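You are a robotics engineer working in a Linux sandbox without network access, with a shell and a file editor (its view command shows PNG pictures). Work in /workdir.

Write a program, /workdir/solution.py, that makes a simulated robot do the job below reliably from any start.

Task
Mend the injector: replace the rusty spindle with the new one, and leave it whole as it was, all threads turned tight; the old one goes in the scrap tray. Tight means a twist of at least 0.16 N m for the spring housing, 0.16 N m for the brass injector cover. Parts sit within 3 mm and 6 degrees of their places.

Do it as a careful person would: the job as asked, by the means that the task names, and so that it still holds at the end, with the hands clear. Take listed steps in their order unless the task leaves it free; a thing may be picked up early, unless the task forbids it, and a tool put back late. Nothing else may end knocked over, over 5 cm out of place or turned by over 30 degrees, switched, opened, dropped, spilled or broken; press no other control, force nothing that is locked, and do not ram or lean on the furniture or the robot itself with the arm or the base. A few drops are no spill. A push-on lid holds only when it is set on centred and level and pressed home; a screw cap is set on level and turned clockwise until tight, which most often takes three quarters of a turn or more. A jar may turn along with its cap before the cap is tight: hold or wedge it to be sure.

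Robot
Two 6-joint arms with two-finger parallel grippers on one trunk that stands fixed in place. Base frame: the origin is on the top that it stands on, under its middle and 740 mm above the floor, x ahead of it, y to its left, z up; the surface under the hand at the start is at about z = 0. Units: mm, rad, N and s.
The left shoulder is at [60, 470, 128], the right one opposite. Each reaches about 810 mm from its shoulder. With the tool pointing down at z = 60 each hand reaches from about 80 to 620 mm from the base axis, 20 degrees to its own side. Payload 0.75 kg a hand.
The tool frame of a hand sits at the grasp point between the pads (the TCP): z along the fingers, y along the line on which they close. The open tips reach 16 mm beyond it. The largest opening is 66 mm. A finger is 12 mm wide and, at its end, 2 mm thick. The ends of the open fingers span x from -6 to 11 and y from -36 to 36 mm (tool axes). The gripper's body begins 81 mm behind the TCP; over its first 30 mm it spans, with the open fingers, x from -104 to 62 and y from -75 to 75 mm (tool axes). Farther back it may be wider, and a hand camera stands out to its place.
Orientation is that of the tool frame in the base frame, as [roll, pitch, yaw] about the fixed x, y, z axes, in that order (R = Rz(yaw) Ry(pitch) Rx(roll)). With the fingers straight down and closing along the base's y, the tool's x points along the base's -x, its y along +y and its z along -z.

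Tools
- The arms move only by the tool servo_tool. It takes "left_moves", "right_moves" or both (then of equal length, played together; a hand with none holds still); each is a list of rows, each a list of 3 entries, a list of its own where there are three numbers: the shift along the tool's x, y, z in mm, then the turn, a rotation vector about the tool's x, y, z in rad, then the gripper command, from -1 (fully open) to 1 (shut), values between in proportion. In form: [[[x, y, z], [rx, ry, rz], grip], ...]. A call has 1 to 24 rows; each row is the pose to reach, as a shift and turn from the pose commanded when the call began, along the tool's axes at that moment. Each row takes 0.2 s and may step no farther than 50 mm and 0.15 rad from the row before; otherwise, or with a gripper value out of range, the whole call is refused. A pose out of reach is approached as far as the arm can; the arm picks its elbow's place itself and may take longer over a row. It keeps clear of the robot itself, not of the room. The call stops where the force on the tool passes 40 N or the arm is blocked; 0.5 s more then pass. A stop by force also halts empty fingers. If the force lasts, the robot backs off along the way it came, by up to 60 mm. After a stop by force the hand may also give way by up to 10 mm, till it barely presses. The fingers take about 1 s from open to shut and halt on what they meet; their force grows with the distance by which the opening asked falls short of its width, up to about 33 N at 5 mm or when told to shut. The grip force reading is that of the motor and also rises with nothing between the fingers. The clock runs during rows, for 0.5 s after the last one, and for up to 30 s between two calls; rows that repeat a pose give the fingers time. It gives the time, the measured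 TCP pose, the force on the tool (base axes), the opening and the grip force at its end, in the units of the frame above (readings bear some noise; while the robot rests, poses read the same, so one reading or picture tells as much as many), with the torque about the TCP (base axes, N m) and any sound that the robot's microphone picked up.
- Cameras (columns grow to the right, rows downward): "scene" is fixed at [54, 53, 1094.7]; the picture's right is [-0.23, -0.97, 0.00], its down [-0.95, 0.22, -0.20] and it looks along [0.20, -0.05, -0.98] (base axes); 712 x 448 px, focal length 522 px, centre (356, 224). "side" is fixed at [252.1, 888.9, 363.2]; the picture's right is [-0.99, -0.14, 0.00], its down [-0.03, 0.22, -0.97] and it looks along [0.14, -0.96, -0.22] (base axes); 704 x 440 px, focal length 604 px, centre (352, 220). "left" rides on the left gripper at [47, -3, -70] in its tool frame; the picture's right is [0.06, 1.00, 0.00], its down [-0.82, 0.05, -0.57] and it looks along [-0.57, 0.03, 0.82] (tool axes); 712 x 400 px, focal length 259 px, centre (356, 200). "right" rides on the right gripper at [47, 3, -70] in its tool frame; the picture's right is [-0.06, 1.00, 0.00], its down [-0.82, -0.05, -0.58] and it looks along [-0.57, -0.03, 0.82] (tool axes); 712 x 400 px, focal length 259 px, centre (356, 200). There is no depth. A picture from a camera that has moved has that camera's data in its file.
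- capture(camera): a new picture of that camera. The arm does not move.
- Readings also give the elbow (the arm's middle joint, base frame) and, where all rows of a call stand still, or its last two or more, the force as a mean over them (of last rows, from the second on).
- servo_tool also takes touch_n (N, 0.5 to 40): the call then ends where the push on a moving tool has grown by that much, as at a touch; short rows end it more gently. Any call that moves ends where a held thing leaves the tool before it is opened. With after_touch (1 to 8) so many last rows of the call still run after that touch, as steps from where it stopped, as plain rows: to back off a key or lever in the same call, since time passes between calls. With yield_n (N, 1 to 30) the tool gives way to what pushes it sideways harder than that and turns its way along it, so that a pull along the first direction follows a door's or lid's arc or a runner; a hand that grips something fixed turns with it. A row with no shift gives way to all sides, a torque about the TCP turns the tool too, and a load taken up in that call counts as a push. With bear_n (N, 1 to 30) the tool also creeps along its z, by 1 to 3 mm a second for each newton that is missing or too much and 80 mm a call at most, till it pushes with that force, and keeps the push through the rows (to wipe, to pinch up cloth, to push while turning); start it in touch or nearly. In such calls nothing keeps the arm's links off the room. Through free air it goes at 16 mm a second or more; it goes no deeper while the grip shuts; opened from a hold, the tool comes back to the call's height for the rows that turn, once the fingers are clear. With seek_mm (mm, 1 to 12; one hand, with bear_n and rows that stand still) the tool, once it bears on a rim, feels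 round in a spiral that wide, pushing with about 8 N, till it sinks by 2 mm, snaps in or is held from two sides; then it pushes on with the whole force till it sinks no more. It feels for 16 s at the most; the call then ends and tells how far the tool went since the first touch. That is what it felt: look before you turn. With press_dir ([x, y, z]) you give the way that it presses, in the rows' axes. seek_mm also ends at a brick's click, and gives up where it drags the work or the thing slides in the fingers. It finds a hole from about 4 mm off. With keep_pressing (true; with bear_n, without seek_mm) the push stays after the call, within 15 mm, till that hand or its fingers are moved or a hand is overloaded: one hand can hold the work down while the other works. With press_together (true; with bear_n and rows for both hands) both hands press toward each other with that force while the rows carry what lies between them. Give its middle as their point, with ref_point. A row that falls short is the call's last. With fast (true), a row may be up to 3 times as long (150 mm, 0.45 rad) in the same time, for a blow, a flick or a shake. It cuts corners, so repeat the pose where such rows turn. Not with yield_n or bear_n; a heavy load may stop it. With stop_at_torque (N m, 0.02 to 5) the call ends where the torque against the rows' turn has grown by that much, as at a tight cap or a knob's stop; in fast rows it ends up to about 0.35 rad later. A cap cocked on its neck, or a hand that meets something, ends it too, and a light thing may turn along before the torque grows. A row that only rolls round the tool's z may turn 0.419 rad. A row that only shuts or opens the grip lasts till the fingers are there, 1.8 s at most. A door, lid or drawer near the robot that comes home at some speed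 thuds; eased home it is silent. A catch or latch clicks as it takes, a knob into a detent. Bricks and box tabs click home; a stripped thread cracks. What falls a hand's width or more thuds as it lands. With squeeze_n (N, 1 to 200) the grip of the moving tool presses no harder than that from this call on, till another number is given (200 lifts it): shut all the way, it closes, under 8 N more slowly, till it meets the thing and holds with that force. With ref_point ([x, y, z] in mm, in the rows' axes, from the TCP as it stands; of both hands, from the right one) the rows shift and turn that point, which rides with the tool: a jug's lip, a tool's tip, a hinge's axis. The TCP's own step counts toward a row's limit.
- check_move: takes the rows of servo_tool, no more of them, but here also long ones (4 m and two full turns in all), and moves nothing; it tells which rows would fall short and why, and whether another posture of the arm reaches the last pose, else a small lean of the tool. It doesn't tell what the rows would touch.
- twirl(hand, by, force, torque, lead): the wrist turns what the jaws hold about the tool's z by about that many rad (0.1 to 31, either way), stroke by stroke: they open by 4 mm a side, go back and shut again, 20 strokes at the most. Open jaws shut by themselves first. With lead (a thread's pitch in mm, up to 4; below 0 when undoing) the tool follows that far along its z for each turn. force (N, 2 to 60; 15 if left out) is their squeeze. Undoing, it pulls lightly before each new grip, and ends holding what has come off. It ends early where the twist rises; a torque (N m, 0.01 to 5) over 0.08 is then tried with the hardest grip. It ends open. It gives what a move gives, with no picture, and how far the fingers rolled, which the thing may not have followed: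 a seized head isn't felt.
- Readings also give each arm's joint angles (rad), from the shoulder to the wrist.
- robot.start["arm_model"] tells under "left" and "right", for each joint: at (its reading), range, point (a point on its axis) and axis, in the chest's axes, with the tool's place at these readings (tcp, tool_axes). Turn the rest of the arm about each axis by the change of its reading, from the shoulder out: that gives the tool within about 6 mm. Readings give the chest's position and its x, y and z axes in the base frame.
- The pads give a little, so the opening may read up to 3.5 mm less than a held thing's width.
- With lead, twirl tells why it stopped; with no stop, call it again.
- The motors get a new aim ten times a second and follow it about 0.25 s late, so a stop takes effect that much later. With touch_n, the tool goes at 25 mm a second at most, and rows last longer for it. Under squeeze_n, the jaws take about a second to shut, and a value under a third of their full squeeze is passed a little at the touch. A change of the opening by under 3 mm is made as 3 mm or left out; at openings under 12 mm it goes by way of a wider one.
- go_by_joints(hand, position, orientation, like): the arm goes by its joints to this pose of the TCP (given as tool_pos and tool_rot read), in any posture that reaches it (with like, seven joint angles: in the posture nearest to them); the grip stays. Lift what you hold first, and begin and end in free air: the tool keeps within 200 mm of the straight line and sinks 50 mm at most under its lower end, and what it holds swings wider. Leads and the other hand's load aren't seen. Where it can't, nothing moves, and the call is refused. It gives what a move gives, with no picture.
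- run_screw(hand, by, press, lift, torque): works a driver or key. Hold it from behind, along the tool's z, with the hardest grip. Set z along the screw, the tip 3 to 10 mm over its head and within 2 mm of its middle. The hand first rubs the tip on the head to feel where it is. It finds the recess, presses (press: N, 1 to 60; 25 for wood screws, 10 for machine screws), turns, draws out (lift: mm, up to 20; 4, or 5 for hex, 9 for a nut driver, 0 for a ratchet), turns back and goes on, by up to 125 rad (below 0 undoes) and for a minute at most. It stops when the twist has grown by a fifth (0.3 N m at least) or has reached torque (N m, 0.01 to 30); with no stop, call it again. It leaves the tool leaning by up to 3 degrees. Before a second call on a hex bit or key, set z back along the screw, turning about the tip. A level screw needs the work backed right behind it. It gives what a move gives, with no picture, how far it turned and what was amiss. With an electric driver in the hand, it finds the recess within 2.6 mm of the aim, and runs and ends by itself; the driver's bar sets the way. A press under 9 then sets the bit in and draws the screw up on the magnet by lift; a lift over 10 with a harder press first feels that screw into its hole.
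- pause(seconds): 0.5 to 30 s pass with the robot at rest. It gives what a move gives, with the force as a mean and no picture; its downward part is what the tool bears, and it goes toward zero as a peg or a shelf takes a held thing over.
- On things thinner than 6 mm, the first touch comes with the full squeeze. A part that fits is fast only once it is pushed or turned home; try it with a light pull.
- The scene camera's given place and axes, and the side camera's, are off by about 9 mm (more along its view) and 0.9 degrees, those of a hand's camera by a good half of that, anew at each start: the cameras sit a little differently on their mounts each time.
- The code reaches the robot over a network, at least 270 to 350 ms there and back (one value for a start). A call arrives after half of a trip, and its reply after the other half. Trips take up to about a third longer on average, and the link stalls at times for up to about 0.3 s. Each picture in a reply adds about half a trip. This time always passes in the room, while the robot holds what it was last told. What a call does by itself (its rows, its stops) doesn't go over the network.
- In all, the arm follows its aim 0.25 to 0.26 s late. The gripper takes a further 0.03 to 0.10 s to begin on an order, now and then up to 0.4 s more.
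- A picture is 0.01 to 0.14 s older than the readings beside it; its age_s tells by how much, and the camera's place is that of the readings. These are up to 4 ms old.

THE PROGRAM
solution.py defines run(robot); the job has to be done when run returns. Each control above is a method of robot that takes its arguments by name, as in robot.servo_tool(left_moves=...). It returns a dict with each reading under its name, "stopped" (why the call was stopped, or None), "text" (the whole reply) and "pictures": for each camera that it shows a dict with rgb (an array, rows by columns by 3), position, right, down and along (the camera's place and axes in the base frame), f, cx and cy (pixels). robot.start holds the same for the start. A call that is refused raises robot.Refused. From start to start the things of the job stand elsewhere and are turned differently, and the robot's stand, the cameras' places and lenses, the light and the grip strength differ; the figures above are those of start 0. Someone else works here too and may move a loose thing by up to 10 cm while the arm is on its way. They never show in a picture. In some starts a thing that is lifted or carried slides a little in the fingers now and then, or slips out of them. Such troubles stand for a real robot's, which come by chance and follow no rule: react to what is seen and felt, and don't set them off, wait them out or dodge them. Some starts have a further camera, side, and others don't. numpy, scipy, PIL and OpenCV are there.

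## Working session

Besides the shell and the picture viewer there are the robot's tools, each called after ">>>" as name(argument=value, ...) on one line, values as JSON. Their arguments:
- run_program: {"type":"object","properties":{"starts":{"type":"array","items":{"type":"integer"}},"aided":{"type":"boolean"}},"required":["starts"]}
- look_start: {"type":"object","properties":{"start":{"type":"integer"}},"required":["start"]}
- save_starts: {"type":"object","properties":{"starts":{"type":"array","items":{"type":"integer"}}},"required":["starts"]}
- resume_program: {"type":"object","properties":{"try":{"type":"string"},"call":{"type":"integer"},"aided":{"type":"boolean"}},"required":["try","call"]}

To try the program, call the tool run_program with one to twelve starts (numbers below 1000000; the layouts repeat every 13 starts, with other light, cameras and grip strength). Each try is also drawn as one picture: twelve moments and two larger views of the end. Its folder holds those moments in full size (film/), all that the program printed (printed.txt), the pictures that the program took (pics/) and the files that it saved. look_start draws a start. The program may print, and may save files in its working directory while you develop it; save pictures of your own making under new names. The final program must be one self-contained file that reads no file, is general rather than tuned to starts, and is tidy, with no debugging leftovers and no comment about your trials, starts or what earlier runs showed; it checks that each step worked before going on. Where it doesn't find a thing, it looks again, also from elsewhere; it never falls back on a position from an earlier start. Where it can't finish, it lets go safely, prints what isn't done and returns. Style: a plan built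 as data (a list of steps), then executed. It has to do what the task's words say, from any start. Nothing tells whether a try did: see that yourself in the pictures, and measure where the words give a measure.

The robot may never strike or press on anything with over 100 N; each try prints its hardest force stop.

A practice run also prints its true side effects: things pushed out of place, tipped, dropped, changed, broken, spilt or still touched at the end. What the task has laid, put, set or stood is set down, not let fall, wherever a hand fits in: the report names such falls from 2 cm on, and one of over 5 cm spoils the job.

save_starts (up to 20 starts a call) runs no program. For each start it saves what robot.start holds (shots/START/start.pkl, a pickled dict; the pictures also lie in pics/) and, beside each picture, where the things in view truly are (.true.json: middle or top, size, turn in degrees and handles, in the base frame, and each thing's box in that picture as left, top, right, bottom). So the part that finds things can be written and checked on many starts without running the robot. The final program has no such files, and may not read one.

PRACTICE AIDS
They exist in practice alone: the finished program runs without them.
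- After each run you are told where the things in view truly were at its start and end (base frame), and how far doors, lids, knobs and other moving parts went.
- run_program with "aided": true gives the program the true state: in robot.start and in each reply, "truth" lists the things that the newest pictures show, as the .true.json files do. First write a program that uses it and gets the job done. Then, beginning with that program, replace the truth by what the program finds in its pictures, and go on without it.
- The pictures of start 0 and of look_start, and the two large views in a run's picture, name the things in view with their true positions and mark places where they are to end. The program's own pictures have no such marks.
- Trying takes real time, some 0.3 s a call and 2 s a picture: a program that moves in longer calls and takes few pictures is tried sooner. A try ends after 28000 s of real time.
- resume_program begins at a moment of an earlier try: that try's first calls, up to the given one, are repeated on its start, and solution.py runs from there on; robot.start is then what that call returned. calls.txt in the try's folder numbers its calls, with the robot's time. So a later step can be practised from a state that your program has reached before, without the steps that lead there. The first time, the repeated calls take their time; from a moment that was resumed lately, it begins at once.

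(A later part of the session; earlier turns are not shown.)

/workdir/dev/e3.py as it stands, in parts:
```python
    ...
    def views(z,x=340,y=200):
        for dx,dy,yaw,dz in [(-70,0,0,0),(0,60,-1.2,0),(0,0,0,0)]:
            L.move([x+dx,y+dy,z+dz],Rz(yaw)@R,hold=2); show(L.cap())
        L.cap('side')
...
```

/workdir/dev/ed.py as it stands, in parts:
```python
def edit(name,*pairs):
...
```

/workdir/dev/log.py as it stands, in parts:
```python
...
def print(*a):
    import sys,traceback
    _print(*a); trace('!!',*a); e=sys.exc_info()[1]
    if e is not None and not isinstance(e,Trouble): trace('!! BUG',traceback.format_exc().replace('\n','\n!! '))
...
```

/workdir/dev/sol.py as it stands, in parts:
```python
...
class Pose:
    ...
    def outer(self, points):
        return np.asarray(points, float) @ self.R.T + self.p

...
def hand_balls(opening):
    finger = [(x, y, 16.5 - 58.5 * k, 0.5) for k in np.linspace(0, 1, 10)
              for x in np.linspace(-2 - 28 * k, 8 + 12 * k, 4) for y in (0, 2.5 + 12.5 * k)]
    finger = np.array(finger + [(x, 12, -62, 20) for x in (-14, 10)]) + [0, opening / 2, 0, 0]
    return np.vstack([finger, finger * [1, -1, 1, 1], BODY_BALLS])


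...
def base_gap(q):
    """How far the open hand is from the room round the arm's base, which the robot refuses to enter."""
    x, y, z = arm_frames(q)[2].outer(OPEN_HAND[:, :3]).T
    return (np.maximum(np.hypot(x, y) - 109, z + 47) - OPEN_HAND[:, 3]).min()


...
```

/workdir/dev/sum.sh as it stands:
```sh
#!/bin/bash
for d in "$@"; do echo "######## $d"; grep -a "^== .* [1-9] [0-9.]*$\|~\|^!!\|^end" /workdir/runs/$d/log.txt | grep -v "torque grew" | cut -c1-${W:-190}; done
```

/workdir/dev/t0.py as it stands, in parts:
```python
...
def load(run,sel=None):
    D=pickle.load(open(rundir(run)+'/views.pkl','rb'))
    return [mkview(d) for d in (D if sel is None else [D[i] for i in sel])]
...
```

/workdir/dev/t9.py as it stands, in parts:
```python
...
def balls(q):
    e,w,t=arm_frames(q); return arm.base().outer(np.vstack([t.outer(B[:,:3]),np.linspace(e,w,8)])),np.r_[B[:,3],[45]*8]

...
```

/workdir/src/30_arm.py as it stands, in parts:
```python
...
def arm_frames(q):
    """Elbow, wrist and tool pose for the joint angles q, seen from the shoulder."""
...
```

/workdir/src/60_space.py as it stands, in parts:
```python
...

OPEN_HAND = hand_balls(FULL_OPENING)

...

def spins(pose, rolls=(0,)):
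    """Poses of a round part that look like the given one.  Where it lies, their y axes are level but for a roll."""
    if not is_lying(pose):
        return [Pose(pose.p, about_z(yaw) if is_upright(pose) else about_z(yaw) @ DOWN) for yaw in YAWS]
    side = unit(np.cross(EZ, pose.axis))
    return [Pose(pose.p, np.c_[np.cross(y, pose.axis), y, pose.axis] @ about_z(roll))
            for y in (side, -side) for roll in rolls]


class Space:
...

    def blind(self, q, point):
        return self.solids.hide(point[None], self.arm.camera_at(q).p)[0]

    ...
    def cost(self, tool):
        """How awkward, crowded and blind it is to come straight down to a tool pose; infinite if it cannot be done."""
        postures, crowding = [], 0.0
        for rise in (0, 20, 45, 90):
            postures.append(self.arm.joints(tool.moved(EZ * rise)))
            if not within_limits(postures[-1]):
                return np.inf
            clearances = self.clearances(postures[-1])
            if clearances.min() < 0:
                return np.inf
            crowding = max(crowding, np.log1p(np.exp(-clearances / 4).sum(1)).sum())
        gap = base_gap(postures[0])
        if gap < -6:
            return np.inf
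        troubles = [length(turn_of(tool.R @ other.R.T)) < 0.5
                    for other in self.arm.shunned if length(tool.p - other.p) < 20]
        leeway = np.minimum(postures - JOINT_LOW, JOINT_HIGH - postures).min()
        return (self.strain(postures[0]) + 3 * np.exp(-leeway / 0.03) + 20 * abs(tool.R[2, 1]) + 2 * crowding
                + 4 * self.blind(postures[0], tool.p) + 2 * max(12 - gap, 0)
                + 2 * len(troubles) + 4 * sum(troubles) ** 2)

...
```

```bash
cd /workdir; cat dev/t0.py; cat dev/t31.py; cat dev/t32.py; ls runs | tail -70 | tr '\n' ' '
```

```text
import sys,pickle,time,numpy as np,cv2
sys.path.insert(0,'/workdir/dev')
from sol import *
import sol
class A: pass
THINGS={t.name:t for t in (STAND,TRAY,BLOCK,LEAFLET,COVER,HOUSING,COLLAR,SPRING,RUSTY_SPINDLE,NEW_SPINDLE)}
def mkview(d):
    rgb=d['rgb'] if d['rgb'].ndim==3 else cv2.imdecode(d['rgb'],1)
    v=View(dict(rgb=rgb,f=d['f'],cx=rgb.shape[1]/2,cy=rgb.shape[0]/2),Pose(*d['cam']))
    v.tool=Pose(*d['tool']); v.hide_fingers(d['w']); v.tag=d['tag']; v.truth=d['truth']; v.w=d['w']; v.q=d['q']; v.d=d
    v.arm=A(); v.arm.wood=d.get('wood'); v.poses={THINGS[n]:Pose(*p) for n,p in (d.get('poses') or {}).items()}
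    return v
def rundir(run):
    import glob
    return run if '/' in run else '/workdir/runs/'+run
def load(run,sel=None):
    D=pickle.load(open(rundir(run)+'/views.pkl','rb'))
    return [mkview(d) for d in (D if sel is None else [D[i] for i in sel])]
class FakeRobot:
    def __init__(s): s.start=pickle.load(open('/workdir/shots/0/start.pkl','rb'))
def jobat(v):
    j=Job(FakeRobot()); j.arm=[a for a in j.arms if a.side==v.d['side']][0]
    j.arm.errors=v.d['errors']; j.arm.wood=v.d['wood']; j.arm.q=v.q; j.poses=dict(v.poses); j.arm.width=j.arm.opening=v.w
    if v.d['held']: j.part=THINGS[v.d['held'][0]]; j.grip=Grip(Pose(*v.d["held"][1:]),np.array(j.part.pads[0]),v.w+1,v.w+15,0); j.first_hold=j.grip.hold; j.bias=np.zeros(3)
    return j
NOTHING=Solids([drum(1,-900,-890)])
def crop(view,items,centre,half=60,sc=4,flip=True):
    c=np.round(view.project(np.array(centre,float))).astype(int)
    M=np.array([[sc,0,-(c[0]-half)*sc],[0,sc,-(c[1]-half)*sc]],float)
    im=cv2.warpAffine(view.rgb[...,::-1].copy(),M,(int(2*half*sc),int(2*half*sc)),flags=cv2.INTER_CUBIC)
    for k,(s,p) in enumerate(items):
        _,px,_=traced(getattr(s,'shape',s),p,view,NOTHING)
        for u in px@M[:,:2].T+M[:,2]: cv2.circle(im,(int(round(u[0])),int(round(u[1]))),1,[(0,255,0),(255,0,255),(255,255,0),(0,0,255)][k%4],-1)
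    return im[::-1,::-1].copy() if flip else im
def whole(view,overlay=True):
    im=view.rgb[...,::-1].copy()
    P=dict(view.poses)
    if view.d.get('held'): P[THINGS[view.d['held'][0]]]=view.tool@Pose(*view.d['held'][1:])
    if overlay:
        for t,p in P.items():
            S=Solids([drum(1,-900,-890)]+[pp.outer(c) for tt,pp in P.items() if tt is not t for c in tt.pieces])
            for u in traced(t.shape,p,view,S)[1][::2]: im[int(round(u[1])),int(round(u[0]))]=(0,255,0)
    return im[::-1,::-1].copy()
def sheet(ims,cols,out='/workdir/m0.png'):
    ims=list(ims)
    while len(ims)%cols: ims.append(np.zeros_like(ims[0]))
    cv2.imwrite(out,np.vstack([np.hstack(ims[i:i+cols]) for i in range(0,len(ims),cols)]))
def label(im,t):
    cv2.putText(im,str(t),(4,14),0,0.45,(0,255,255),1); return im
from t0 import *
E=np.load('/tmp/E.npy'); F=np.load('/tmp/F.npy')
TE=[arm_frames(q)[2].moved(128*EZ) for q in E]; TF=[arm_frames(q)[2].moved(128*EZ) for q in F]
def pts(T,op):
    B=hand_balls(op); c=np.array([t.outer(B[:,:3]) for t in T]); return np.hypot(c[...,0],c[...,1]),c[...,2],B[:,3],c
def clear(x,r,z,rad):
    R0,z0,R1,z1,R2,z2=x
    n=unit([z1-z0,R0-R1]); cone=np.maximum(np.maximum((r-R0)*n[0]+(z-z0)*n[1],r-R0),z-z1)
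    return np.minimum(cone,np.maximum(r-R2,z-z2))-rad
for op in (30,50,66,80,100):
    r,z,rad,c=pts(TE,op); rf,zf,_,_=pts(TF,op)
    s=least_squares(lambda x:np.r_[clear(x,r,z,rad).min(1),np.minimum(clear(x,rf,zf,rad).min(1),0)],[130,20,70,110,70,170],loss='soft_l1',f_scale=3)
    e=clear(s.x,r,z,rad).min(1); print(op,s.x,np.percentile(e,[1,5,25,50,75,95,99]),(clear(s.x,rf,zf,rad).min(1)<0).mean())
    if op==66:
        d=clear(s.x,r,z,rad); k=d.argmin(1); az=np.degrees(np.arctan2(c[np.arange(len(k)),k,1],c[np.arange(len(k)),k,0]))
        for a in range(-90,50,10): m=(az>a)&(az<=a+10); print('   ',a,m.sum(),np.percentile(e[m],[10,50,90]) if m.any() else '')
        B=hand_balls(op)
        for b in np.unique(k):
            if (k==b).sum()>8: print('      ',B[b],(k==b).sum(),np.percentile(e[k==b],[10,50,90]))
from t0 import *
v=load('029_start67',[151])[0]; j=jobat(v); j.bare=bare_places(load('029_start67',range(0,21)),j.poses[STAND].p)
st=j.picking(COVER,j.arm,j.solids(COVER))
t=time.time()
for g in sorted(COVER.grips,key=lambda g:g.handicap+st.cost(g))[:12]:
    tool=st.pose(g)@g.hold.inverse(); q=j.arm.joints(tool); print('%.1f %.1f'%(g.handicap,st.cost(g)),q,'gap %.0f'%base_gap(q),g.hold.p,tool.axis)
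def stop(*a): raise Trouble('take')
j.take=stop
try: j.bring_near(COVER,spins(j.seat(COVER)),j.arm)
except Trouble as e: print(e)
print(time.time()-t)
for i in (151,155,159,167,171,174,175,179): 
    d=load('029_start67',[i])[0]; print(i,[round(base_gap(j.arm.joints(d.tool.moved(-k*EZ))),1) for k in (0,20,40)],d.tool.p[2].round())
022_start21 022_start22 022_start23 022_start6 023_start25 023_start26 023_start27 023_start28 023_start29 023_start30 023_start31 023_start32 023_start37 024_start33 024_start34 024_start35 024_start36 024_start38 024_start39 024_start40 024_start41 024_start42 025_start25 025_start29 025_start43 025_start44 025_start45 025_start46 025_start47 025_start50 025_start51 026_start29 026_start45 026_start48 026_start49 026_start50 026_start52 026_start53 026_start56 026_start58 027_start54 027_start55 027_start57 027_start59 027_start60 027_start61 027_start62 027_start63 027_start64 028_start0 029_start65 029_start66 029_start67 029_start68 029_start69 029_start70 029_start71 029_start72 029_start73 030_start74 030_start75 030_start76 030_start77 030_start78 030_start79 030_start80 030_start81 030_start82 031_start0 032_start69 
```

```bash
cd /workdir/dev; cat > t33.py <<'EOF'
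from t0 import *
import glob,os
out=[]
for d in sorted(glob.glob('/workdir/runs/0[23]*')):
    if not os.path.exists(d+'/views.pkl'): continue
    try: D=pickle.load(open(d+'/views.pkl','rb'))
    except Exception as e: continue
    for i,v in enumerate(D):
        if not isinstance(v,dict) or 'q' not in v: continue
        g=base_gap(v['q'])
        if g<16: out.append((round(g,1),os.path.basename(d),i,v['tag'][:30],round(v['w']),None if not v.get('held') else v['held'][0],np.round(v['q'],2).tolist()))
for o in sorted(out): print(o)
EOF
python3 t33.py | head -80
```

```text
(np.float64(-11.8), '027_start55', 147, 'fit the spring', 34, None, [0.22, -0.24, 2.71, -0.67, 1.01, -0.83])
(np.float64(-11.5), '027_start55', 156, 'fit the spring', 33, None, [0.23, -0.25, 2.71, -0.68, 1.01, -0.82])
(np.float64(-11.1), '027_start55', 160, 'fit the spring', 34, None, [0.43, -0.09, 2.68, -0.79, 1.26, 2.6])
(np.float64(-10.5), '027_start55', 146, 'fit the spring', 34, None, [0.23, -0.24, 2.71, -0.67, 1.01, -0.83])
(np.float64(-10.5), '027_start55', 151, 'fit the spring', 33, None, [0.32, -0.19, 2.7, -0.75, 1.13, 2.46])
(np.float64(-10.4), '027_start55', 155, 'fit the spring', 33, None, [0.23, -0.25, 2.71, -0.67, 1.01, -0.82])
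(np.float64(-10.0), '027_start55', 142, 'fit the spring', 33, None, [0.23, -0.24, 2.71, -0.69, 1.01, -0.82])
(np.float64(-10.0), '027_start55', 165, 'fit the spring', 34, None, [0.24, -0.23, 2.7, -0.67, 1.01, -0.82])
(np.float64(-9.5), '027_start55', 174, 'fit the spring', 33, None, [0.25, -0.24, 2.71, -0.68, 1.01, -0.81])
(np.float64(-9.1), '027_start55', 169, 'fit the spring', 33, None, [0.33, -0.17, 2.69, -0.75, 1.14, 2.46])
(np.float64(-9.0), '027_start55', 164, 'fit the spring', 34, None, [0.24, -0.24, 2.7, -0.67, 1.02, -0.82])
(np.float64(-8.9), '027_start55', 141, 'fit the spring', 33, None, [0.23, -0.24, 2.71, -0.69, 1.01, -0.82])
(np.float64(-8.5), '027_start55', 173, 'fit the spring', 33, None, [0.25, -0.24, 2.7, -0.68, 1.02, -0.81])
(np.float64(-1.3), '026_start50', 82, 'fit the new spindle', 9, 'new spindle', [-0.48, 0.11, 2.85, -2.31, 1.42, -0.1])
(np.float64(-0.9), '024_start41', 133, 'fit the new spindle', 9, 'new spindle', [-0.02, -0.23, 2.67, -0.6, 0.82, 1.98])
(np.float64(-0.8), '024_start41', 132, 'fit the new spindle', 24, None, [-0.02, -0.23, 2.67, -0.6, 0.81, 1.98])
(np.float64(-0.3), '026_start45', 125, 'fit the collar', 19, 'bronze spring collar', [-0.67, -0.3, 2.66, 0.02, 0.78, 0.1])
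(np.float64(0.6), '026_start45', 124, 'fit the collar', 36, None, [-0.67, -0.31, 2.66, 0.02, 0.78, 0.1])
(np.float64(2.0), '021_start24', 87, 'fit the new spindle', 9, 'new spindle', [-0.52, 0.08, 2.87, -2.39, 1.39, -0.11])
(np.float64(2.3), '024_start33', 97, 'fit the new spindle', 19, 'new spindle', [-1.29, -0.28, 2.66, -0.18, 0.92, 0.68])
(np.float64(2.5), '030_start76', 82, 'fit the new spindle', 9, 'new spindle', [-0.47, 0.08, 2.85, -2.3, 1.39, -0.14])
(np.float64(2.7), '024_start33', 96, 'fit the new spindle', 34, None, [-1.29, -0.28, 2.66, -0.18, 0.92, 0.69])
(np.float64(2.9), '026_start29', 144, 'fit the cover', 48, 'brass injector cover', [-1.05, -0.59, 2.69, -0.0, 0.96, 0.86])
(np.float64(3.2), '026_start29', 143, 'fit the cover', 63, None, [-1.05, -0.59, 2.69, 0.0, 0.96, 0.86])
(np.float64(3.6), '030_start82', 104, 'fit the collar', 19, 'bronze spring collar', [-0.99, -0.29, 2.65, -0.0, 0.75, 0.04])
(np.float64(3.8), '027_start64', 134, 'fit the spring', 33, None, [-0.73, -0.44, 2.73, -0.72, 0.6, -1.81])
(np.float64(3.8), '030_start82', 103, 'fit the collar', 35, None, [-0.99, -0.28, 2.65, -0.0, 0.75, 0.04])
(np.float64(4.1), '027_start64', 118, 'fit the spring', 33, None, [-0.75, -0.42, 2.72, -0.69, 0.58, -1.85])
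(np.float64(4.7), '027_start64', 122, 'fit the spring', 33, None, [-0.74, -0.44, 2.73, -0.7, 0.6, -1.83])
(np.float64(4.7), '027_start64', 130, 'fit the spring', 33, None, [-0.73, -0.44, 2.72, -0.71, 0.61, -1.82])
(np.float64(4.8), '027_start64', 126, 'fit the spring', 33, None, [-0.73, -0.42, 2.72, -0.7, 0.61, -1.82])
(np.float64(5.3), '029_start67', 151, 'fit the cover', 63, None, [0.13, -0.11, 2.59, -0.63, 1.44, -0.98])
(np.float64(5.4), '029_start67', 163, 'fit the cover', 62, None, [0.12, -0.1, 2.59, -0.63, 1.44, -0.98])
(np.float64(5.6), '026_start53', 103, 'fit the collar', 35, None, [-1.17, -0.22, 2.61, -0.1, 0.78, 1.62])
(np.float64(5.7), '029_start67', 159, 'fit the cover', 63, None, [0.11, -0.19, 2.52, -0.49, 1.48, -1.08])
(np.float64(5.8), '026_start53', 104, 'fit the collar', 19, 'bronze spring collar', [-1.17, -0.23, 2.62, -0.09, 0.76, 1.61])
(np.float64(5.8), '029_start67', 179, 'fit the cover', 63, None, [0.18, -0.08, 2.51, -0.52, 1.53, -0.93])
(np.float64(5.8), '030_start79', 139, 'fit the collar', 20, 'bronze spring collar', [-1.14, -0.22, 2.61, -0.1, 0.78, 1.67])
(np.float64(5.9), '027_start60', 102, 'fit the collar', 35, None, [-0.96, -0.33, 2.63, 0.0, 0.86, -1.17])
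(np.float64(6.1), '029_start66', 104, 'fit the collar', 20, 'bronze spring collar', [-1.15, -0.21, 2.6, -0.11, 0.78, 1.64])
(np.float64(6.4), '029_start67', 174, 'fit the cover', 62, None, [-0.36, -0.1, 2.41, -0.27, 1.45, -1.57])
(np.float64(6.5), '029_start66', 103, 'fit the collar', 35, None, [-1.15, -0.21, 2.6, -0.11, 0.78, 1.64])
(np.float64(6.7), '025_start29', 145, 'fit the cover', 63, None, [-0.75, -0.65, 2.69, 0.03, 0.99, 0.62])
(np.float64(6.8), '025_start29', 146, 'fit the cover', 47, 'brass injector cover', [-0.75, -0.67, 2.69, 0.03, 0.99, 0.6])
(np.float64(6.8), '029_start67', 175, 'fit the cover', 62, None, [-0.36, -0.07, 2.42, -0.28, 1.4, -1.55])
(np.float64(6.8), '029_start73', 90, 'fit the spring', 34, None, [-0.95, -0.31, 2.64, 0.0, 0.82, -1.15])
(np.float64(6.8), '029_start73', 91, 'fit the spring', 18, 'blue pressure spring', [-0.95, -0.31, 2.64, 0.0, 0.82, -1.15])
(np.float64(6.9), '030_start79', 138, 'fit the collar', 35, None, [-1.14, -0.22, 2.61, -0.1, 0.79, 1.66])
(np.float64(7.2), '027_start60', 104, 'fit the collar', 20, 'bronze spring collar', [-0.95, -0.29, 2.65, 0.0, 0.8, -1.15])
(np.float64(7.3), '029_start67', 167, 'fit the cover', 62, None, [-0.12, -0.23, 2.53, -0.48, 1.39, 1.86])
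(np.float64(7.4), '027_start60', 103, 'fit the collar', 35, None, [-0.95, -0.29, 2.65, 0.0, 0.8, -1.15])
(np.float64(7.6), '029_start67', 155, 'fit the cover', 62, None, [-0.12, -0.23, 2.53, -0.49, 1.38, 1.87])
(np.float64(8.2), '025_start29', 112, 'fit the collar', 20, 'bronze spring collar', [-1.17, -0.18, 2.58, -0.08, 0.78, 1.87])
(np.float64(8.2), '026_start29', 94, 'fit the spring', 18, 'blue pressure spring', [-0.04, -0.07, 2.59, -0.63, 0.93, 2.35])
(np.float64(8.3), '025_start29', 111, 'fit the collar', 35, None, [-1.16, -0.18, 2.58, -0.08, 0.79, 1.87])
(np.float64(8.3), '029_start67', 171, 'fit the cover', 63, None, [0.39, 0.07, 2.56, -0.64, 1.61, 2.38])
(np.float64(8.5), '029_start73', 89, 'fit the spring', 34, None, [-0.96, -0.37, 2.6, 0.0, 0.93, -1.17])
(np.float64(9.7), '029_start68', 91, 'fit the spring', 18, 'blue pressure spring', [-0.04, -0.06, 2.58, -0.63, 0.93, 2.36])
(np.float64(9.9), '029_start68', 90, 'fit the spring', 33, None, [-0.04, -0.07, 2.58, -0.63, 0.94, 2.35])
(np.float64(10.1), '026_start29', 93, 'fit the spring', 33, None, [-0.04, -0.07, 2.59, -0.64, 0.92, 2.35])
(np.float64(10.7), '021_start16', 108, 'fit the collar', 35, None, [-1.21, -0.23, 2.62, -0.06, 0.68, 1.03])
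(np.float64(10.7), '021_start16', 109, 'fit the collar', 20, 'bronze spring collar', [-1.21, -0.23, 2.62, -0.06, 0.68, 1.02])
(np.float64(10.7), '030_start79', 126, 'fit the spring', 18, 'blue pressure spring', [-0.83, -0.21, 2.58, -0.1, 0.81, -1.44])
(np.float64(10.9), '027_start55', 100, 'fit the spring', 33, None, [-0.05, -0.06, 2.58, -0.64, 0.92, 2.34])
(np.float64(10.9), '030_start82', 102, 'fit the collar', 35, None, [-1.0, -0.34, 2.64, 0.0, 0.81, 0.03])
(np.float64(11.0), '030_start81', 91, 'fit the spring', 18, 'blue pressure spring', [-0.03, -0.06, 2.58, -0.62, 0.93, 2.34])
(np.float64(11.1), '026_start29', 92, 'fit the spring', 33, None, [-0.05, -0.15, 2.57, -0.59, 1.0, 2.27])
(np.float64(11.1), '027_start55', 101, 'fit the spring', 19, 'blue pressure spring', [-0.05, -0.07, 2.58, -0.64, 0.92, 2.32])
(np.float64(11.2), '025_start29', 99, 'fit the spring', 18, 'blue pressure spring', [-0.05, -0.06, 2.58, -0.64, 0.92, 2.36])
(np.float64(11.2), '030_start81', 90, 'fit the spring', 33, None, [-0.03, -0.06, 2.57, -0.62, 0.94, 2.35])
(np.float64(11.4), '025_start29', 98, 'fit the spring', 33, None, [-0.05, -0.06, 2.58, -0.64, 0.92, 2.35])
(np.float64(11.8), '027_start55', 99, 'fit the spring', 33, None, [-0.06, -0.14, 2.56, -0.59, 0.99, 2.25])
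(np.float64(12.2), '030_start79', 125, 'fit the spring', 34, None, [-0.83, -0.22, 2.58, -0.09, 0.81, -1.45])
(np.float64(12.3), '024_start34', 122, 'fit the collar', 36, None, [-0.32, -0.24, 2.61, 0.01, 0.79, -0.01])
(np.float64(12.5), '024_start33', 95, 'fit the new spindle', 34, None, [-1.29, -0.36, 2.62, -0.17, 1.03, 0.66])
(np.float64(12.7), '026_start29', 142, 'fit the cover', 63, None, [-1.05, -0.68, 2.61, 0.01, 1.12, 0.84])
(np.float64(12.9), '024_start33', 105, 'fit the new spindle', 9, 'new spindle', [0.32, 0.1, 2.58, -0.89, 1.07, 2.64])
(np.float64(13.0), '025_start29', 97, 'fit the spring', 33, None, [-0.06, -0.14, 2.56, -0.59, 1.0, 2.26])
(np.float64(13.0), '029_start68', 104, 'fit the collar', 20, 'bronze spring collar', [-1.13, -0.15, 2.56, -0.07, 0.79, -1.25])
(np.float64(13.2), '029_start68', 103, 'fit the collar', 35, None, [-1.13, -0.15, 2.56, -0.07, 0.79, -1.24])
```

```bash
cd /workdir/dev; cat > t33.py <<'EOF'
from t0 import *
import glob,os
out=[]
def gap(q,w):
    B=hand_balls(w); x,y,z=arm_frames(q)[2].outer(B[:,:3]).T
    d=np.maximum(np.hypot(x,y)-109,z+47)-B[:,3]; k=d.argmin()
    return round(float(d[k]),1),B[k].round().tolist(),round(float(np.hypot(x,y)[k])),round(float(z[k]+128))
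for d in sorted(glob.glob('/workdir/runs/0[23]*')):
    if not os.path.exists(d+'/views.pkl'): continue
    try: D=pickle.load(open(d+'/views.pkl','rb'))
    except Exception as e: continue
    for i,v in enumerate(D):
        if not isinstance(v,dict) or 'q' not in v: continue
        g=gap(v['q'],v['w'])
        if g[0]<14: out.append((g,round(float(base_gap(v['q'])),1),os.path.basename(d),i,v['tag'][:20],round(v['w']),None if not v.get('held') else 'H'))
for o in sorted(out): print(o)
EOF
python3 t33.py | head -80; W=150 ./sum.sh 027_start55 027_start64 | head -70
```

```text
((-3.1, [20.0, -64.0, -92.0, 20.0], 101, 98), -11.1, '027_start55', 160, 'fit the spring', 34, None)
((-1.3, [0.0, 0.0, -200.0, 45.0], 145, 125), -1.3, '026_start50', 82, 'fit the new spindle', 9, 'H')
((-0.9, [20.0, -64.0, -92.0, 20.0], 119, 100), -0.9, '024_start41', 133, 'fit the new spindle', 9, 'H')
((-0.8, [20.0, -64.0, -92.0, 20.0], 120, 100), -0.8, '024_start41', 132, 'fit the new spindle', 24, None)
((-0.7, [-20.0, 64.0, -92.0, 20.0], 99, 100), -10.0, '027_start55', 142, 'fit the spring', 33, None)
((-0.7, [-20.0, 64.0, -92.0, 20.0], 100, 100), -9.5, '027_start55', 174, 'fit the spring', 33, None)
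((-0.6, [-20.0, 64.0, -92.0, 20.0], 98, 100), -11.5, '027_start55', 156, 'fit the spring', 33, None)
((-0.6, [-20.0, 64.0, -92.0, 20.0], 100, 100), -10.0, '027_start55', 165, 'fit the spring', 34, None)
((-0.5, [-20.0, 64.0, -92.0, 20.0], 98, 100), -11.8, '027_start55', 147, 'fit the spring', 34, None)
((-0.4, [20.0, -64.0, -92.0, 20.0], 99, 101), -10.5, '027_start55', 151, 'fit the spring', 33, None)
((-0.3, [48.0, 0.0, -86.0, 24.0], 131, 105), -0.3, '026_start45', 125, 'fit the collar', 19, 'H')
((0.0, [-20.0, 64.0, -92.0, 20.0], 101, 101), -8.5, '027_start55', 173, 'fit the spring', 33, None)
((0.1, [-20.0, 64.0, -92.0, 20.0], 101, 101), -9.0, '027_start55', 164, 'fit the spring', 34, None)
((0.1, [-20.0, 64.0, -92.0, 20.0], 101, 101), -8.9, '027_start55', 141, 'fit the spring', 33, None)
((0.2, [-20.0, 64.0, -92.0, 20.0], 99, 101), -10.4, '027_start55', 155, 'fit the spring', 33, None)
((0.4, [-20.0, 64.0, -92.0, 20.0], 99, 101), -10.5, '027_start55', 146, 'fit the spring', 34, None)
((0.6, [20.0, -64.0, -92.0, 20.0], 101, 102), -9.1, '027_start55', 169, 'fit the spring', 33, None)
((0.6, [48.0, 0.0, -86.0, 24.0], 131, 106), 0.6, '026_start45', 124, 'fit the collar', 36, None)
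((2.0, [0.0, 0.0, -200.0, 45.0], 140, 128), 2.0, '021_start24', 87, 'fit the new spindle', 9, 'H')
((2.3, [48.0, 0.0, -86.0, 24.0], 124, 107), 2.3, '024_start33', 97, 'fit the new spindle', 19, 'H')
((2.5, [0.0, 0.0, -200.0, 45.0], 147, 128), 2.5, '030_start76', 82, 'fit the new spindle', 9, 'H')
((2.7, [48.0, 0.0, -86.0, 24.0], 125, 108), 2.7, '024_start33', 96, 'fit the new spindle', 34, None)
((3.3, [17.0, -44.0, -29.0, 0.0], 112, 85), 3.2, '026_start29', 143, 'fit the cover', 63, None)
((3.6, [48.0, 0.0, -86.0, 24.0], 137, 103), 3.6, '030_start82', 104, 'fit the collar', 19, 'H')
((3.8, [-95.0, -15.0, -125.0, 30.0], 137, 115), 3.8, '027_start64', 134, 'fit the spring', 33, None)
((3.8, [48.0, 0.0, -86.0, 24.0], 137, 103), 3.8, '030_start82', 103, 'fit the collar', 35, None)
((4.1, [-95.0, -15.0, -125.0, 30.0], 138, 115), 4.1, '027_start64', 118, 'fit the spring', 33, None)
((4.7, [-95.0, -15.0, -125.0, 30.0], 136, 116), 4.7, '027_start64', 122, 'fit the spring', 33, None)
((4.7, [-95.0, -15.0, -125.0, 30.0], 136, 116), 4.7, '027_start64', 130, 'fit the spring', 33, None)
((4.8, [-95.0, -15.0, -125.0, 30.0], 139, 116), 4.8, '027_start64', 126, 'fit the spring', 33, None)
((5.0, [-11.0, 38.0, -3.0, 0.0], 114, 86), 5.3, '029_start67', 151, 'fit the cover', 63, None)
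((5.6, [20.0, -64.0, -92.0, 20.0], 130, 107), 5.6, '026_start53', 103, 'fit the collar', 35, None)
((5.8, [20.0, -64.0, -92.0, 20.0], 130, 107), 5.8, '030_start79', 139, 'fit the collar', 20, 'H')
((5.8, [20.0, -64.0, -92.0, 20.0], 131, 107), 5.8, '026_start53', 104, 'fit the collar', 19, 'H')
((5.9, [-2.0, 34.0, 16.0, 0.0], 114, 87), 5.7, '029_start67', 159, 'fit the cover', 63, None)
((6.0, [-2.0, 32.0, 16.0, 0.0], 116, 87), 5.8, '029_start67', 179, 'fit the cover', 63, None)
((6.1, [20.0, -64.0, -92.0, 20.0], 133, 107), 6.1, '029_start66', 104, 'fit the collar', 20, 'H')
((6.3, [-14.0, 39.0, -10.0, 0.0], 113, 88), 5.4, '029_start67', 163, 'fit the cover', 62, None)
((6.5, [20.0, -64.0, -92.0, 20.0], 133, 108), 6.5, '029_start66', 103, 'fit the collar', 35, None)
((6.9, [20.0, -64.0, -92.0, 20.0], 131, 108), 6.9, '030_start79', 138, 'fit the collar', 35, None)
((7.4, [16.0, -42.0, -22.0, 0.0], 117, 86), 6.7, '025_start29', 145, 'fit the cover', 63, None)
((7.4, [17.0, -36.0, -29.0, 0.0], 117, 85), 2.9, '026_start29', 144, 'fit the cover', 48, 'H')
((8.0, [-5.0, 35.0, 10.0, 0.0], 117, 85), 6.4, '029_start67', 174, 'fit the cover', 62, None)
((8.0, [8.0, -31.0, 16.0, 0.0], 118, 89), 8.3, '029_start67', 171, 'fit the cover', 63, None)
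((8.0, [11.0, -36.0, 4.0, 0.0], 118, 88), 7.3, '029_start67', 167, 'fit the cover', 62, None)
((8.2, [-20.0, -64.0, -92.0, 20.0], 137, 106), 8.2, '026_start29', 94, 'fit the spring', 18, 'H')
((8.2, [-20.0, -64.0, -92.0, 20.0], 137, 108), 8.2, '025_start29', 112, 'fit the collar', 20, 'H')
((8.3, [-20.0, -64.0, -92.0, 20.0], 137, 109), 8.3, '025_start29', 111, 'fit the collar', 35, None)
((8.4, [-11.0, 38.0, -3.0, 0.0], 118, 84), 6.8, '029_start67', 175, 'fit the cover', 62, None)
((9.3, [11.0, -36.0, 4.0, 0.0], 119, 86), 7.6, '029_start67', 155, 'fit the cover', 62, None)
((9.7, [-20.0, -64.0, -92.0, 20.0], 139, 106), 9.7, '029_start68', 91, 'fit the spring', 18, 'H')
((9.9, [-20.0, -64.0, -92.0, 20.0], 139, 107), 9.9, '029_start68', 90, 'fit the spring', 33, None)
((10.1, [-20.0, -64.0, -92.0, 20.0], 139, 106), 10.1, '026_start29', 93, 'fit the spring', 33, None)
((10.7, [-20.0, 64.0, -92.0, 20.0], 138, 112), 10.7, '030_start79', 126, 'fit the spring', 18, 'H')
((10.7, [20.0, -64.0, -92.0, 20.0], 140, 103), 10.7, '021_start16', 108, 'fit the collar', 35, None)
((10.7, [20.0, -64.0, -92.0, 20.0], 140, 103), 10.7, '021_start16', 109, 'fit the collar', 20, 'H')
((10.9, [-20.0, -64.0, -92.0, 20.0], 140, 105), 10.9, '027_start55', 100, 'fit the spring', 33, None)
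((10.9, [48.0, 0.0, -86.0, 24.0], 136, 116), 10.9, '030_start82', 102, 'fit the collar', 35, None)
((11.0, [-20.0, -64.0, -92.0, 20.0], 140, 105), 11.0, '030_start81', 91, 'fit the spring', 18, 'H')
((11.0, [16.0, -34.0, -22.0, 0.0], 121, 88), 6.8, '025_start29', 146, 'fit the cover', 47, 'H')
((11.1, [-20.0, -64.0, -92.0, 20.0], 140, 106), 11.1, '027_start55', 101, 'fit the spring', 19, 'H')
((11.1, [20.0, -64.0, -92.0, 20.0], 140, 106), 11.1, '026_start29', 92, 'fit the spring', 33, None)
((11.2, [-20.0, -64.0, -92.0, 20.0], 140, 105), 11.2, '025_start29', 99, 'fit the spring', 18, 'H')
((11.2, [-20.0, -64.0, -92.0, 20.0], 140, 106), 11.2, '030_start81', 90, 'fit the spring', 33, None)
((11.4, [-20.0, -64.0, -92.0, 20.0], 140, 105), 11.4, '025_start29', 98, 'fit the spring', 33, None)
((11.4, [-20.0, 64.0, -92.0, 20.0], 139, 112), 7.2, '027_start60', 104, 'fit the collar', 20, 'H')
((11.7, [-20.0, 64.0, -92.0, 20.0], 139, 113), 7.4, '027_start60', 103, 'fit the collar', 35, None)
((11.8, [20.0, -64.0, -92.0, 20.0], 141, 106), 11.8, '027_start55', 99, 'fit the spring', 33, None)
((12.2, [-20.0, 64.0, -92.0, 20.0], 139, 113), 12.2, '030_start79', 125, 'fit the spring', 34, None)
((12.3, [48.0, 0.0, -86.0, 24.0], 145, 105), 12.3, '024_start34', 122, 'fit the collar', 36, None)
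((12.9, [-20.0, -64.0, -92.0, 20.0], 142, 95), 12.9, '024_start33', 105, 'fit the new spindle', 9, 'H')
((12.9, [12.0, -38.0, -3.0, 0.0], 122, 94), 12.7, '026_start29', 142, 'fit the cover', 63, None)
((13.0, [20.0, -64.0, -92.0, 20.0], 142, 107), 13.0, '025_start29', 97, 'fit the spring', 33, None)
((13.0, [20.0, 64.0, -92.0, 20.0], 142, 107), 13.0, '029_start68', 104, 'fit the collar', 20, 'H')
((13.2, [20.0, 64.0, -92.0, 20.0], 142, 108), 13.2, '029_start68', 103, 'fit the collar', 35, None)
((13.4, [20.0, -64.0, -92.0, 20.0], 139, 114), 13.4, '021_start16', 107, 'fit the collar', 35, None)
((13.4, [20.0, -64.0, -92.0, 20.0], 142, 106), 13.4, '029_start68', 89, 'fit the spring', 33, None)
((13.7, [8.0, -35.0, 16.0, 0.0], 118, 95), 13.7, '024_start33', 93, 'fit the new spindle', 66, None)
((13.9, [20.0, -64.0, -92.0, 20.0], 143, 106), 13.9, '030_start81', 89, 'fit the spring', 33, None)
######## 027_start55
   ~moved 216.50 brass injector cover [138.0, 150.0, 119.0] -> [138.0, 151.0, 135.0] 2 tool [127.22 141.53 158.72]
   ~moved 330.80 spring housing [138.0, 149.0, 122.0] -> [138.0, 150.0, 138.0] 3 tool [127.16 141.06 146.67]
   ~DROP bronze spring collar [130.07 207.19 150.78]
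   ~reply 394.40 None ['heard: thud']
!! Trouble in the step 'set the collar aside': forced drop
== set the collar aside 1 394.40
   ~moved 592.90 rusty spindle [230.0, -72.0, 20.0] -> [230.0, -63.0, 14.0] 99 tool [214.24 -68.58  36.72]
   ~DROP blue pressure spring [239.37 284.63 136.65]
   ~reply 749.20 None ['heard: thud']
!! Trouble in the step 'fit the spring': forced drop
== fit the spring 1 749.20
!! Trouble in the step 'fit the spring': the hand has no room to place the blue pressure spring
== fit the spring 2 933.30
!! Trouble in the step 'fit the spring': the fingers did not close properly on the blue pressure spring
== fit the spring 3 1119.30
!! Trouble in the step 'fit the spring': the fingers did not close properly on the blue pressure spring
== fit the spring 4 1205.10
!! Trouble in the step 'fit the spring': the left arm fell short
== fit the spring 5 1271.70
!! Trouble in the step 'fit the spring': the fingers did not close properly on the blue pressure spring
== fit the spring 6 1345.70
!! Trouble in the step 'fit the spring': the left arm fell short
== fit the spring 7 1408.80
!! Trouble in the step 'fit the spring': the fingers did not close properly on the blue pressure spring
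== fit the spring 8 1474.90
!! Trouble in the step 'fit the spring': the left arm fell short
== fit the spring 9 1533.70
!! Trouble in the step 'fit the spring': the fingers did not close properly on the blue pressure spring
!! Not done: fit the spring; fit the collar; fit the spring housing; tighten the spring housing; fit the cover; tighten the cover
end 1610.60 1229.21 cpu 303.77 MB 337
######## 027_start64
   ~moved 305.40 brass injector cover [340.0, 200.0, 119.0] -> [341.0, 202.0, 132.0] 2 tool [342.88 197.55 147.12]
   ~moved 439.70 spring housing [340.0, 200.0, 121.0] -> [338.0, 201.0, 132.0] 2 tool [341.91 197.55 140.31]
   ~DROP blue pressure spring [294.72 226.29 174.17]
   ~reply 595.30 None ['heard: thud']
!! Trouble in the step 'set the spring aside': forced drop
== set the spring aside 1 595.30
   ~moved 722.20 rusty spindle [431.0, -21.0, 16.0] -> [432.0, -16.0, 14.0] 98 tool [439.98   1.37  24.5 ]
   ~reply 807.70 stopped in row 1 (left hand): the held thing left the tool; the commanded pose is now the measured one ['heard: thud', 'stopped in ro
!! Trouble in the step 'fit the new spindle': the left arm was stopped: stopped in row 1 (left hand): the held thing left the tool; the commanded pose
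== fit the new spindle 1 807.70
!! Trouble in the step 'fit the spring': the left arm fell short
== fit the spring 1 1032.50
!! Trouble in the step 'fit the spring': the left arm fell short
== fit the spring 2 1113.80
!! Trouble in the step 'fit the spring': the left arm fell short
== fit the spring 3 1193.40
!! Trouble in the step 'fit the spring': the left arm fell short
== fit the spring 4 1267.80
!! Trouble in the step 'fit the spring': the left arm fell short
== fit the spring 5 1343.60
   ~moved 1424.90 blue pressure spring [368.0, 442.0, 10.0] -> [372.0, 440.0, 10.0] 90 tool [374.15 440.52  19.45]
!! The injector is mended.
end 2219.30 1401.80 cpu 315.14 MB 325
```

```bash
cd /workdir/dev; cat > e_tmp.py <<'EOF'
from ed import edit
edit('60_space.py',
('OPEN_HAND = hand_balls','def spins('),'',
'''    def blind(self, q, point):''','''    def base_gap(self, q):
        """How far the hand is from the room round the arm's own base, which the robot refuses to enter."""
        x, y, z = arm_frames(q)[2].outer(self.balls[:, :3]).T
        return (np.maximum(np.hypot(x, y) - 109, z + 47) - np.maximum(self.balls[:, 3], 8)).min()

    def blind(self, q, point):''',
'''        gap = base_gap(postures[0])
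        if gap < -6:''','''        gap = self.base_gap(postures[0])
        if gap < -2:''',
'2 * max(12 - gap, 0)','2 * max(8 - gap, 0)')
EOF
python3 e_tmp.py; ./build.sh log.py
sed -i 's/base_gap(q),g.hold/Space(j.arm,j.solids(COVER),g.opening).base_gap(q),g.hold/; /^for i in (151/,$d' t32.py; python3 t32.py
```

```text
24.0 16.1 [-0.61 -0.14  2.51 -0.23  1.18  1.37] gap 6 [-24.93   0.    13.48] [-0.39  0.07 -0.92]
23.3 21.7 [-0.48 -0.15  2.54 -0.34  1.16  1.55] gap 4 [-24.32   0.    17.63] [-0.43 -0.08 -0.9 ]
34.5 12.0 [-0.61 -0.14  2.51 -0.23  1.18  1.37] gap 9 [-24.93   0.    13.48] [-0.39  0.07 -0.92]
33.8 15.1 [-0.48 -0.15  2.54 -0.34  1.16  1.55] gap 7 [-24.32   0.    17.63] [-0.43 -0.08 -0.9 ]
32.3 17.3 [-0.21  0.04  2.5  -0.51  1.3   1.82] gap 11 [-21.29   0.    25.43] [-0.62 -0.31 -0.72]
33.0 17.1 [-0.33  0.02  2.47 -0.43  1.3   1.68] gap 14 [-23.1    0.    21.65] [-0.61 -0.17 -0.77]
28.3 22.0 [-0.72 -0.11  2.48 -0.11  1.21 -1.91] gap 4 [30.91  0.    9.28] [-0.34  0.21 -0.92]
22.5 28.5 [-0.34 -0.15  2.57 -0.45  1.17  1.73] gap 0 [-23.1    0.    21.65] [-0.46 -0.22 -0.86]
28.2 22.8 [-0.26  0.02  2.47 -0.38  1.31  1.72] gap 5 [-39.87   0.    28.17] [-0.61 -0.17 -0.77]
29.5 22.0 [-0.84 -0.06  2.44 -0.02  1.25 -2.05] gap 4 [30.27  0.    5.14] [-0.29  0.35 -0.89]
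27.7 23.9 [-0.14  0.05  2.49 -0.46  1.32  1.85] gap 5 [-36.9    0.    34.39] [-0.62 -0.31 -0.72]
32.1 20.0 [-0.1   0.08  2.53 -0.59  1.32  1.95] gap 7 [-18.93   0.    28.91] [-0.61 -0.44 -0.65]
relay brass injector cover left [277.44 273.31   0.  ] [0. 0. 1.] 57.03
take
19.20505952835083
```

>>> run_program(starts=[67,69,50,83,84,85,86,87,88], aided=true)

```text
start 67: the program ran to its end; ended at 1380 s after 643 calls; force stops 0; side effects: none; picture: runs/033_start67/film.png
truly, at the start (base frame, mm): new spindle middle [109.0, 123.0, 38.0], turned 124.0 degrees; brass injector cover middle [140.0, 200.0, 114.0], turned -90.0 degrees; scrap tray top [230.0, -20.0, 4.0], turned -90.0 degrees; leaflet middle [436.0, 284.0, 133.0], turned -82.0 degrees; wax tin middle [527.0, -411.0, 23.0], turned -83.0 degrees; carton middle [540.0, -290.0, 45.0], turned -90.0 degrees
truly, at the end (base frame, mm): new spindle middle [140.0, 200.0, 102.0], turned 138.0 degrees; brass injector cover middle [140.0, 200.0, 114.0], turned -60.0 degrees; rusty spindle middle [244.0, -26.0, 14.0], turned 142.0 degrees; scrap tray top [230.0, -20.0, 4.0], turned -90.0 degrees; wax tin middle [527.0, -411.0, 23.0], turned -83.0 degrees; leaflet middle [436.0, 284.0, 133.0], turned -82.0 degrees; carton middle [540.0, -290.0, 45.0], turned -90.0 degrees
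The injector is mended.

start 69: the program ran to its end; ended at 1437 s after 672 calls; force stops 0; side effects: none; picture: runs/033_start69/film.png
truly, at the start (base frame, mm): new spindle middle [142.0, 124.0, 38.0], turned -27.0 degrees; brass injector cover middle [140.0, 200.0, 114.0], turned -90.0 degrees; scrap tray top [230.0, -20.0, 4.0], turned -90.0 degrees; leaflet middle [320.0, 292.0, 133.0], turned -78.0 degrees; wax tin middle [527.0, -411.0, 23.0], turned -83.0 degrees; carton middle [540.0, -290.0, 45.0], turned -90.0 degrees
truly, at the end (base frame, mm): new spindle middle [140.0, 200.0, 102.0], turned -43.0 degrees; brass injector cover middle [140.0, 200.0, 114.0], turned -60.0 degrees; rusty spindle middle [233.0, -21.0, 14.0], turned 122.0 degrees; scrap tray top [230.0, -20.0, 4.0], turned -90.0 degrees; leaflet middle [320.0, 292.0, 133.0], turned -78.0 degrees; wax tin middle [527.0, -411.0, 23.0], turned -83.0 degrees; carton middle [540.0, -290.0, 45.0], turned -90.0 degrees
The injector is mended.

start 50: the program ran to its end; ended at 1554 s after 714 calls; force stops 0; side effects: none; picture: runs/033_start50/film.png
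truly, at the start (base frame, mm): new spindle middle [242.0, 69.0, 10.0], turned 172.0 degrees; brass injector cover middle [240.0, 200.0, 114.0], turned -90.0 degrees; scrap tray top [330.0, -20.0, 4.0], turned -90.0 degrees; leaflet middle [465.0, 301.0, 133.0], turned -83.0 degrees; wax tin middle [627.0, -411.0, 23.0], turned -83.0 degrees
truly, at the end (base frame, mm): new spindle middle [240.0, 200.0, 102.0], turned 26.0 degrees; brass injector cover middle [240.0, 200.0, 114.0], turned -62.0 degrees; rusty spindle middle [332.0, -16.0, 14.0], turned -144.0 degrees; scrap tray top [330.0, -20.0, 4.0], turned -90.0 degrees; leaflet middle [465.0, 301.0, 133.0], turned -83.0 degrees; wax tin middle [627.0, -411.0, 23.0], turned -83.0 degrees
Trouble in the step 'fit the new spindle': the hand has no room to place the new spindle
The injector is mended.

start 83: the program ran to its end; ended at 1376 s after 642 calls; force stops 0; side effects: none; picture: runs/033_start83/film.png
truly, at the start (base frame, mm): new spindle middle [173.0, 71.0, 38.0], turned -168.0 degrees; brass injector cover middle [240.0, 200.0, 114.0], turned -90.0 degrees; scrap tray top [330.0, -20.0, 4.0], turned -90.0 degrees; leaflet middle [478.0, 310.0, 133.0], turned -77.0 degrees; wax tin middle [627.0, -411.0, 23.0], turned -83.0 degrees
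truly, at the end (base frame, mm): new spindle middle [240.0, 200.0, 102.0], turned -113.0 degrees; brass injector cover middle [240.0, 200.0, 114.0], turned -66.0 degrees; rusty spindle middle [335.0, -13.0, 14.0], turned -120.0 degrees; scrap tray top [330.0, -20.0, 4.0], turned -90.0 degrees; leaflet middle [478.0, 310.0, 133.0], turned -77.0 degrees; wax tin middle [627.0, -411.0, 23.0], turned -83.0 degrees
The injector is mended.

start 84: the program ran to its end; ended at 1748 s after 780 calls; force stops 2, the hardest at 49 N; side effects: none; picture: runs/033_start84/film.png
truly, at the start (base frame, mm): new spindle middle [96.0, -139.0, 10.0], turned 114.0 degrees; brass injector cover middle [240.0, 200.0, 114.0], turned -90.0 degrees; scrap tray top [315.0, 52.0, 4.0], turned 72.0 degrees; leaflet middle [552.0, 183.0, 133.0], turned -85.0 degrees; scrap tray middle [315.0, 52.0, 14.0], turned 72.0 degrees
truly, at the end (base frame, mm): new spindle middle [240.0, 200.0, 102.0], turned -118.0 degrees; brass injector cover middle [240.0, 200.0, 114.0], turned -8.0 degrees; rusty spindle middle [312.0, 57.0, 14.0], turned -147.0 degrees; scrap tray top [315.0, 52.0, 4.0], turned 72.0 degrees
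Trouble in the step 'unscrew the cover and set it aside': the left arm was stopped: stopped in row 7 (left hand): the held thing left the tool; the commanded pose is now the measured one
Trouble in the step 'unscrew the cover and set it aside': the left arm was stopped: stopped in row 6 (left hand): the force on the tool passed its limit at 47 N (the readings are from after the stop); the commanded pose is now the measured one
Trouble in the step 'unscrew the cover and set it aside': the left arm was stopped: stopped in row 4 (left hand): the force on the tool passed its limit at 49 N (the readings are from after the stop); the commanded pose is now the measured one
Trouble in the step 'unscrew the cover and set it aside': the left arm was stopped: stopped in row 6 (left hand): the held thing left the tool; the commanded pose is now the measured one
The injector is mended.

start 85: the program ran to its end; ended at 1484 s after 694 calls; force stops 0; side effects: none; picture: runs/033_start85/film.png
truly, at the start (base frame, mm): new spindle middle [191.0, 186.0, 38.0], turned 100.0 degrees; brass injector cover middle [140.0, 200.0, 114.0], turned -90.0 degrees; scrap tray top [230.0, -20.0, 4.0], turned -90.0 degrees; wax tin middle [527.0, -411.0, 23.0], turned -83.0 degrees; carton middle [540.0, -290.0, 45.0], turned -90.0 degrees; leaflet middle [470.0, 165.0, 133.0], turned -87.0 degrees
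truly, at the end (base frame, mm): new spindle middle [140.0, 200.0, 102.0], turned 86.0 degrees; brass injector cover middle [140.0, 200.0, 114.0], turned -73.0 degrees; rusty spindle middle [234.0, -19.0, 14.0], turned 171.0 degrees; scrap tray top [230.0, -20.0, 4.0], turned -90.0 degrees; wax tin middle [527.0, -411.0, 23.0], turned -83.0 degrees; carton middle [540.0, -290.0, 45.0], turned -90.0 degrees
Trouble in the step 'fit the spring': the blue pressure spring is no longer there
The injector is mended.

start 86: the program ran to its end; ended at 1307 s after 631 calls; force stops 0; side effects: none; picture: runs/033_start86/film.png
truly, at the start (base frame, mm): new spindle middle [134.0, 44.0, 38.0], turned 53.0 degrees; brass injector cover middle [190.0, 200.0, 114.0], turned -90.0 degrees; scrap tray top [280.0, -20.0, 4.0], turned -90.0 degrees; leaflet middle [408.0, 287.0, 133.0], turned -95.0 degrees; wax tin middle [577.0, -411.0, 23.0], turned -83.0 degrees; carton middle [590.0, -290.0, 45.0], turned -90.0 degrees; spindle block middle [97.0, 66.0, 15.0], turned -78.0 degrees
truly, at the end (base frame, mm): new spindle middle [190.0, 200.0, 102.0], turned 126.0 degrees; brass injector cover middle [190.0, 200.0, 114.0], turned -55.0 degrees; rusty spindle middle [276.0, -16.0, 14.0], turned -148.0 degrees; scrap tray top [280.0, -20.0, 4.0], turned -90.0 degrees; leaflet middle [408.0, 287.0, 133.0], turned -95.0 degrees; wax tin middle [577.0, -411.0, 23.0], turned -83.0 degrees; carton middle [590.0, -290.0, 45.0], turned -90.0 degrees
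The injector is mended.

start 87: the program ran to its end; ended at 1335 s after 621 calls; force stops 0; side effects: none; picture: runs/033_start87/film.png
truly, at the start (base frame, mm): new spindle middle [134.0, 45.0, 38.0], turned -152.0 degrees; brass injector cover middle [240.0, 200.0, 114.0], turned -90.0 degrees; scrap tray top [330.0, -20.0, 4.0], turned -90.0 degrees; leaflet middle [454.0, 294.0, 133.0], turned -79.0 degrees; spindle block middle [109.0, 89.0, 15.0], turned -96.0 degrees; scrap tray middle [330.0, -20.0, 14.0], turned -90.0 degrees; wax tin middle [627.0, -411.0, 23.0], turned -83.0 degrees
truly, at the end (base frame, mm): new spindle middle [240.0, 200.0, 102.0], turned -75.0 degrees; brass injector cover middle [240.0, 200.0, 114.0], turned -75.0 degrees; rusty spindle middle [324.0, -15.0, 14.0], turned -142.0 degrees; scrap tray top [330.0, -20.0, 4.0], turned -90.0 degrees; leaflet middle [454.0, 294.0, 133.0], turned -79.0 degrees; wax tin middle [627.0, -411.0, 23.0], turned -83.0 degrees
The injector is mended.

start 88: the program ran to its end; ended at 1314 s after 602 calls; force stops 0; side effects: none; picture: runs/033_start88/film.png
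truly, at the start (base frame, mm): new spindle middle [184.0, 276.0, 38.0], turned 72.0 degrees; brass injector cover middle [190.0, 200.0, 114.0], turned -90.0 degrees; scrap tray top [280.0, -20.0, 4.0], turned -90.0 degrees; leaflet middle [531.0, 187.0, 133.0], turned -83.0 degrees; wax tin middle [577.0, -411.0, 23.0], turned -83.0 degrees; carton middle [590.0, -290.0, 45.0], turned -90.0 degrees
truly, at the end (base frame, mm): new spindle middle [190.0, 200.0, 102.0], turned 88.0 degrees; brass injector cover middle [190.0, 200.0, 114.0], turned -58.0 degrees; rusty spindle middle [278.0, -14.0, 14.0], turned -163.0 degrees; scrap tray top [280.0, -20.0, 4.0], turned -90.0 degrees; wax tin middle [577.0, -411.0, 23.0], turned -83.0 degrees; carton middle [590.0, -290.0, 45.0], turned -90.0 degrees
The injector is mended.
```

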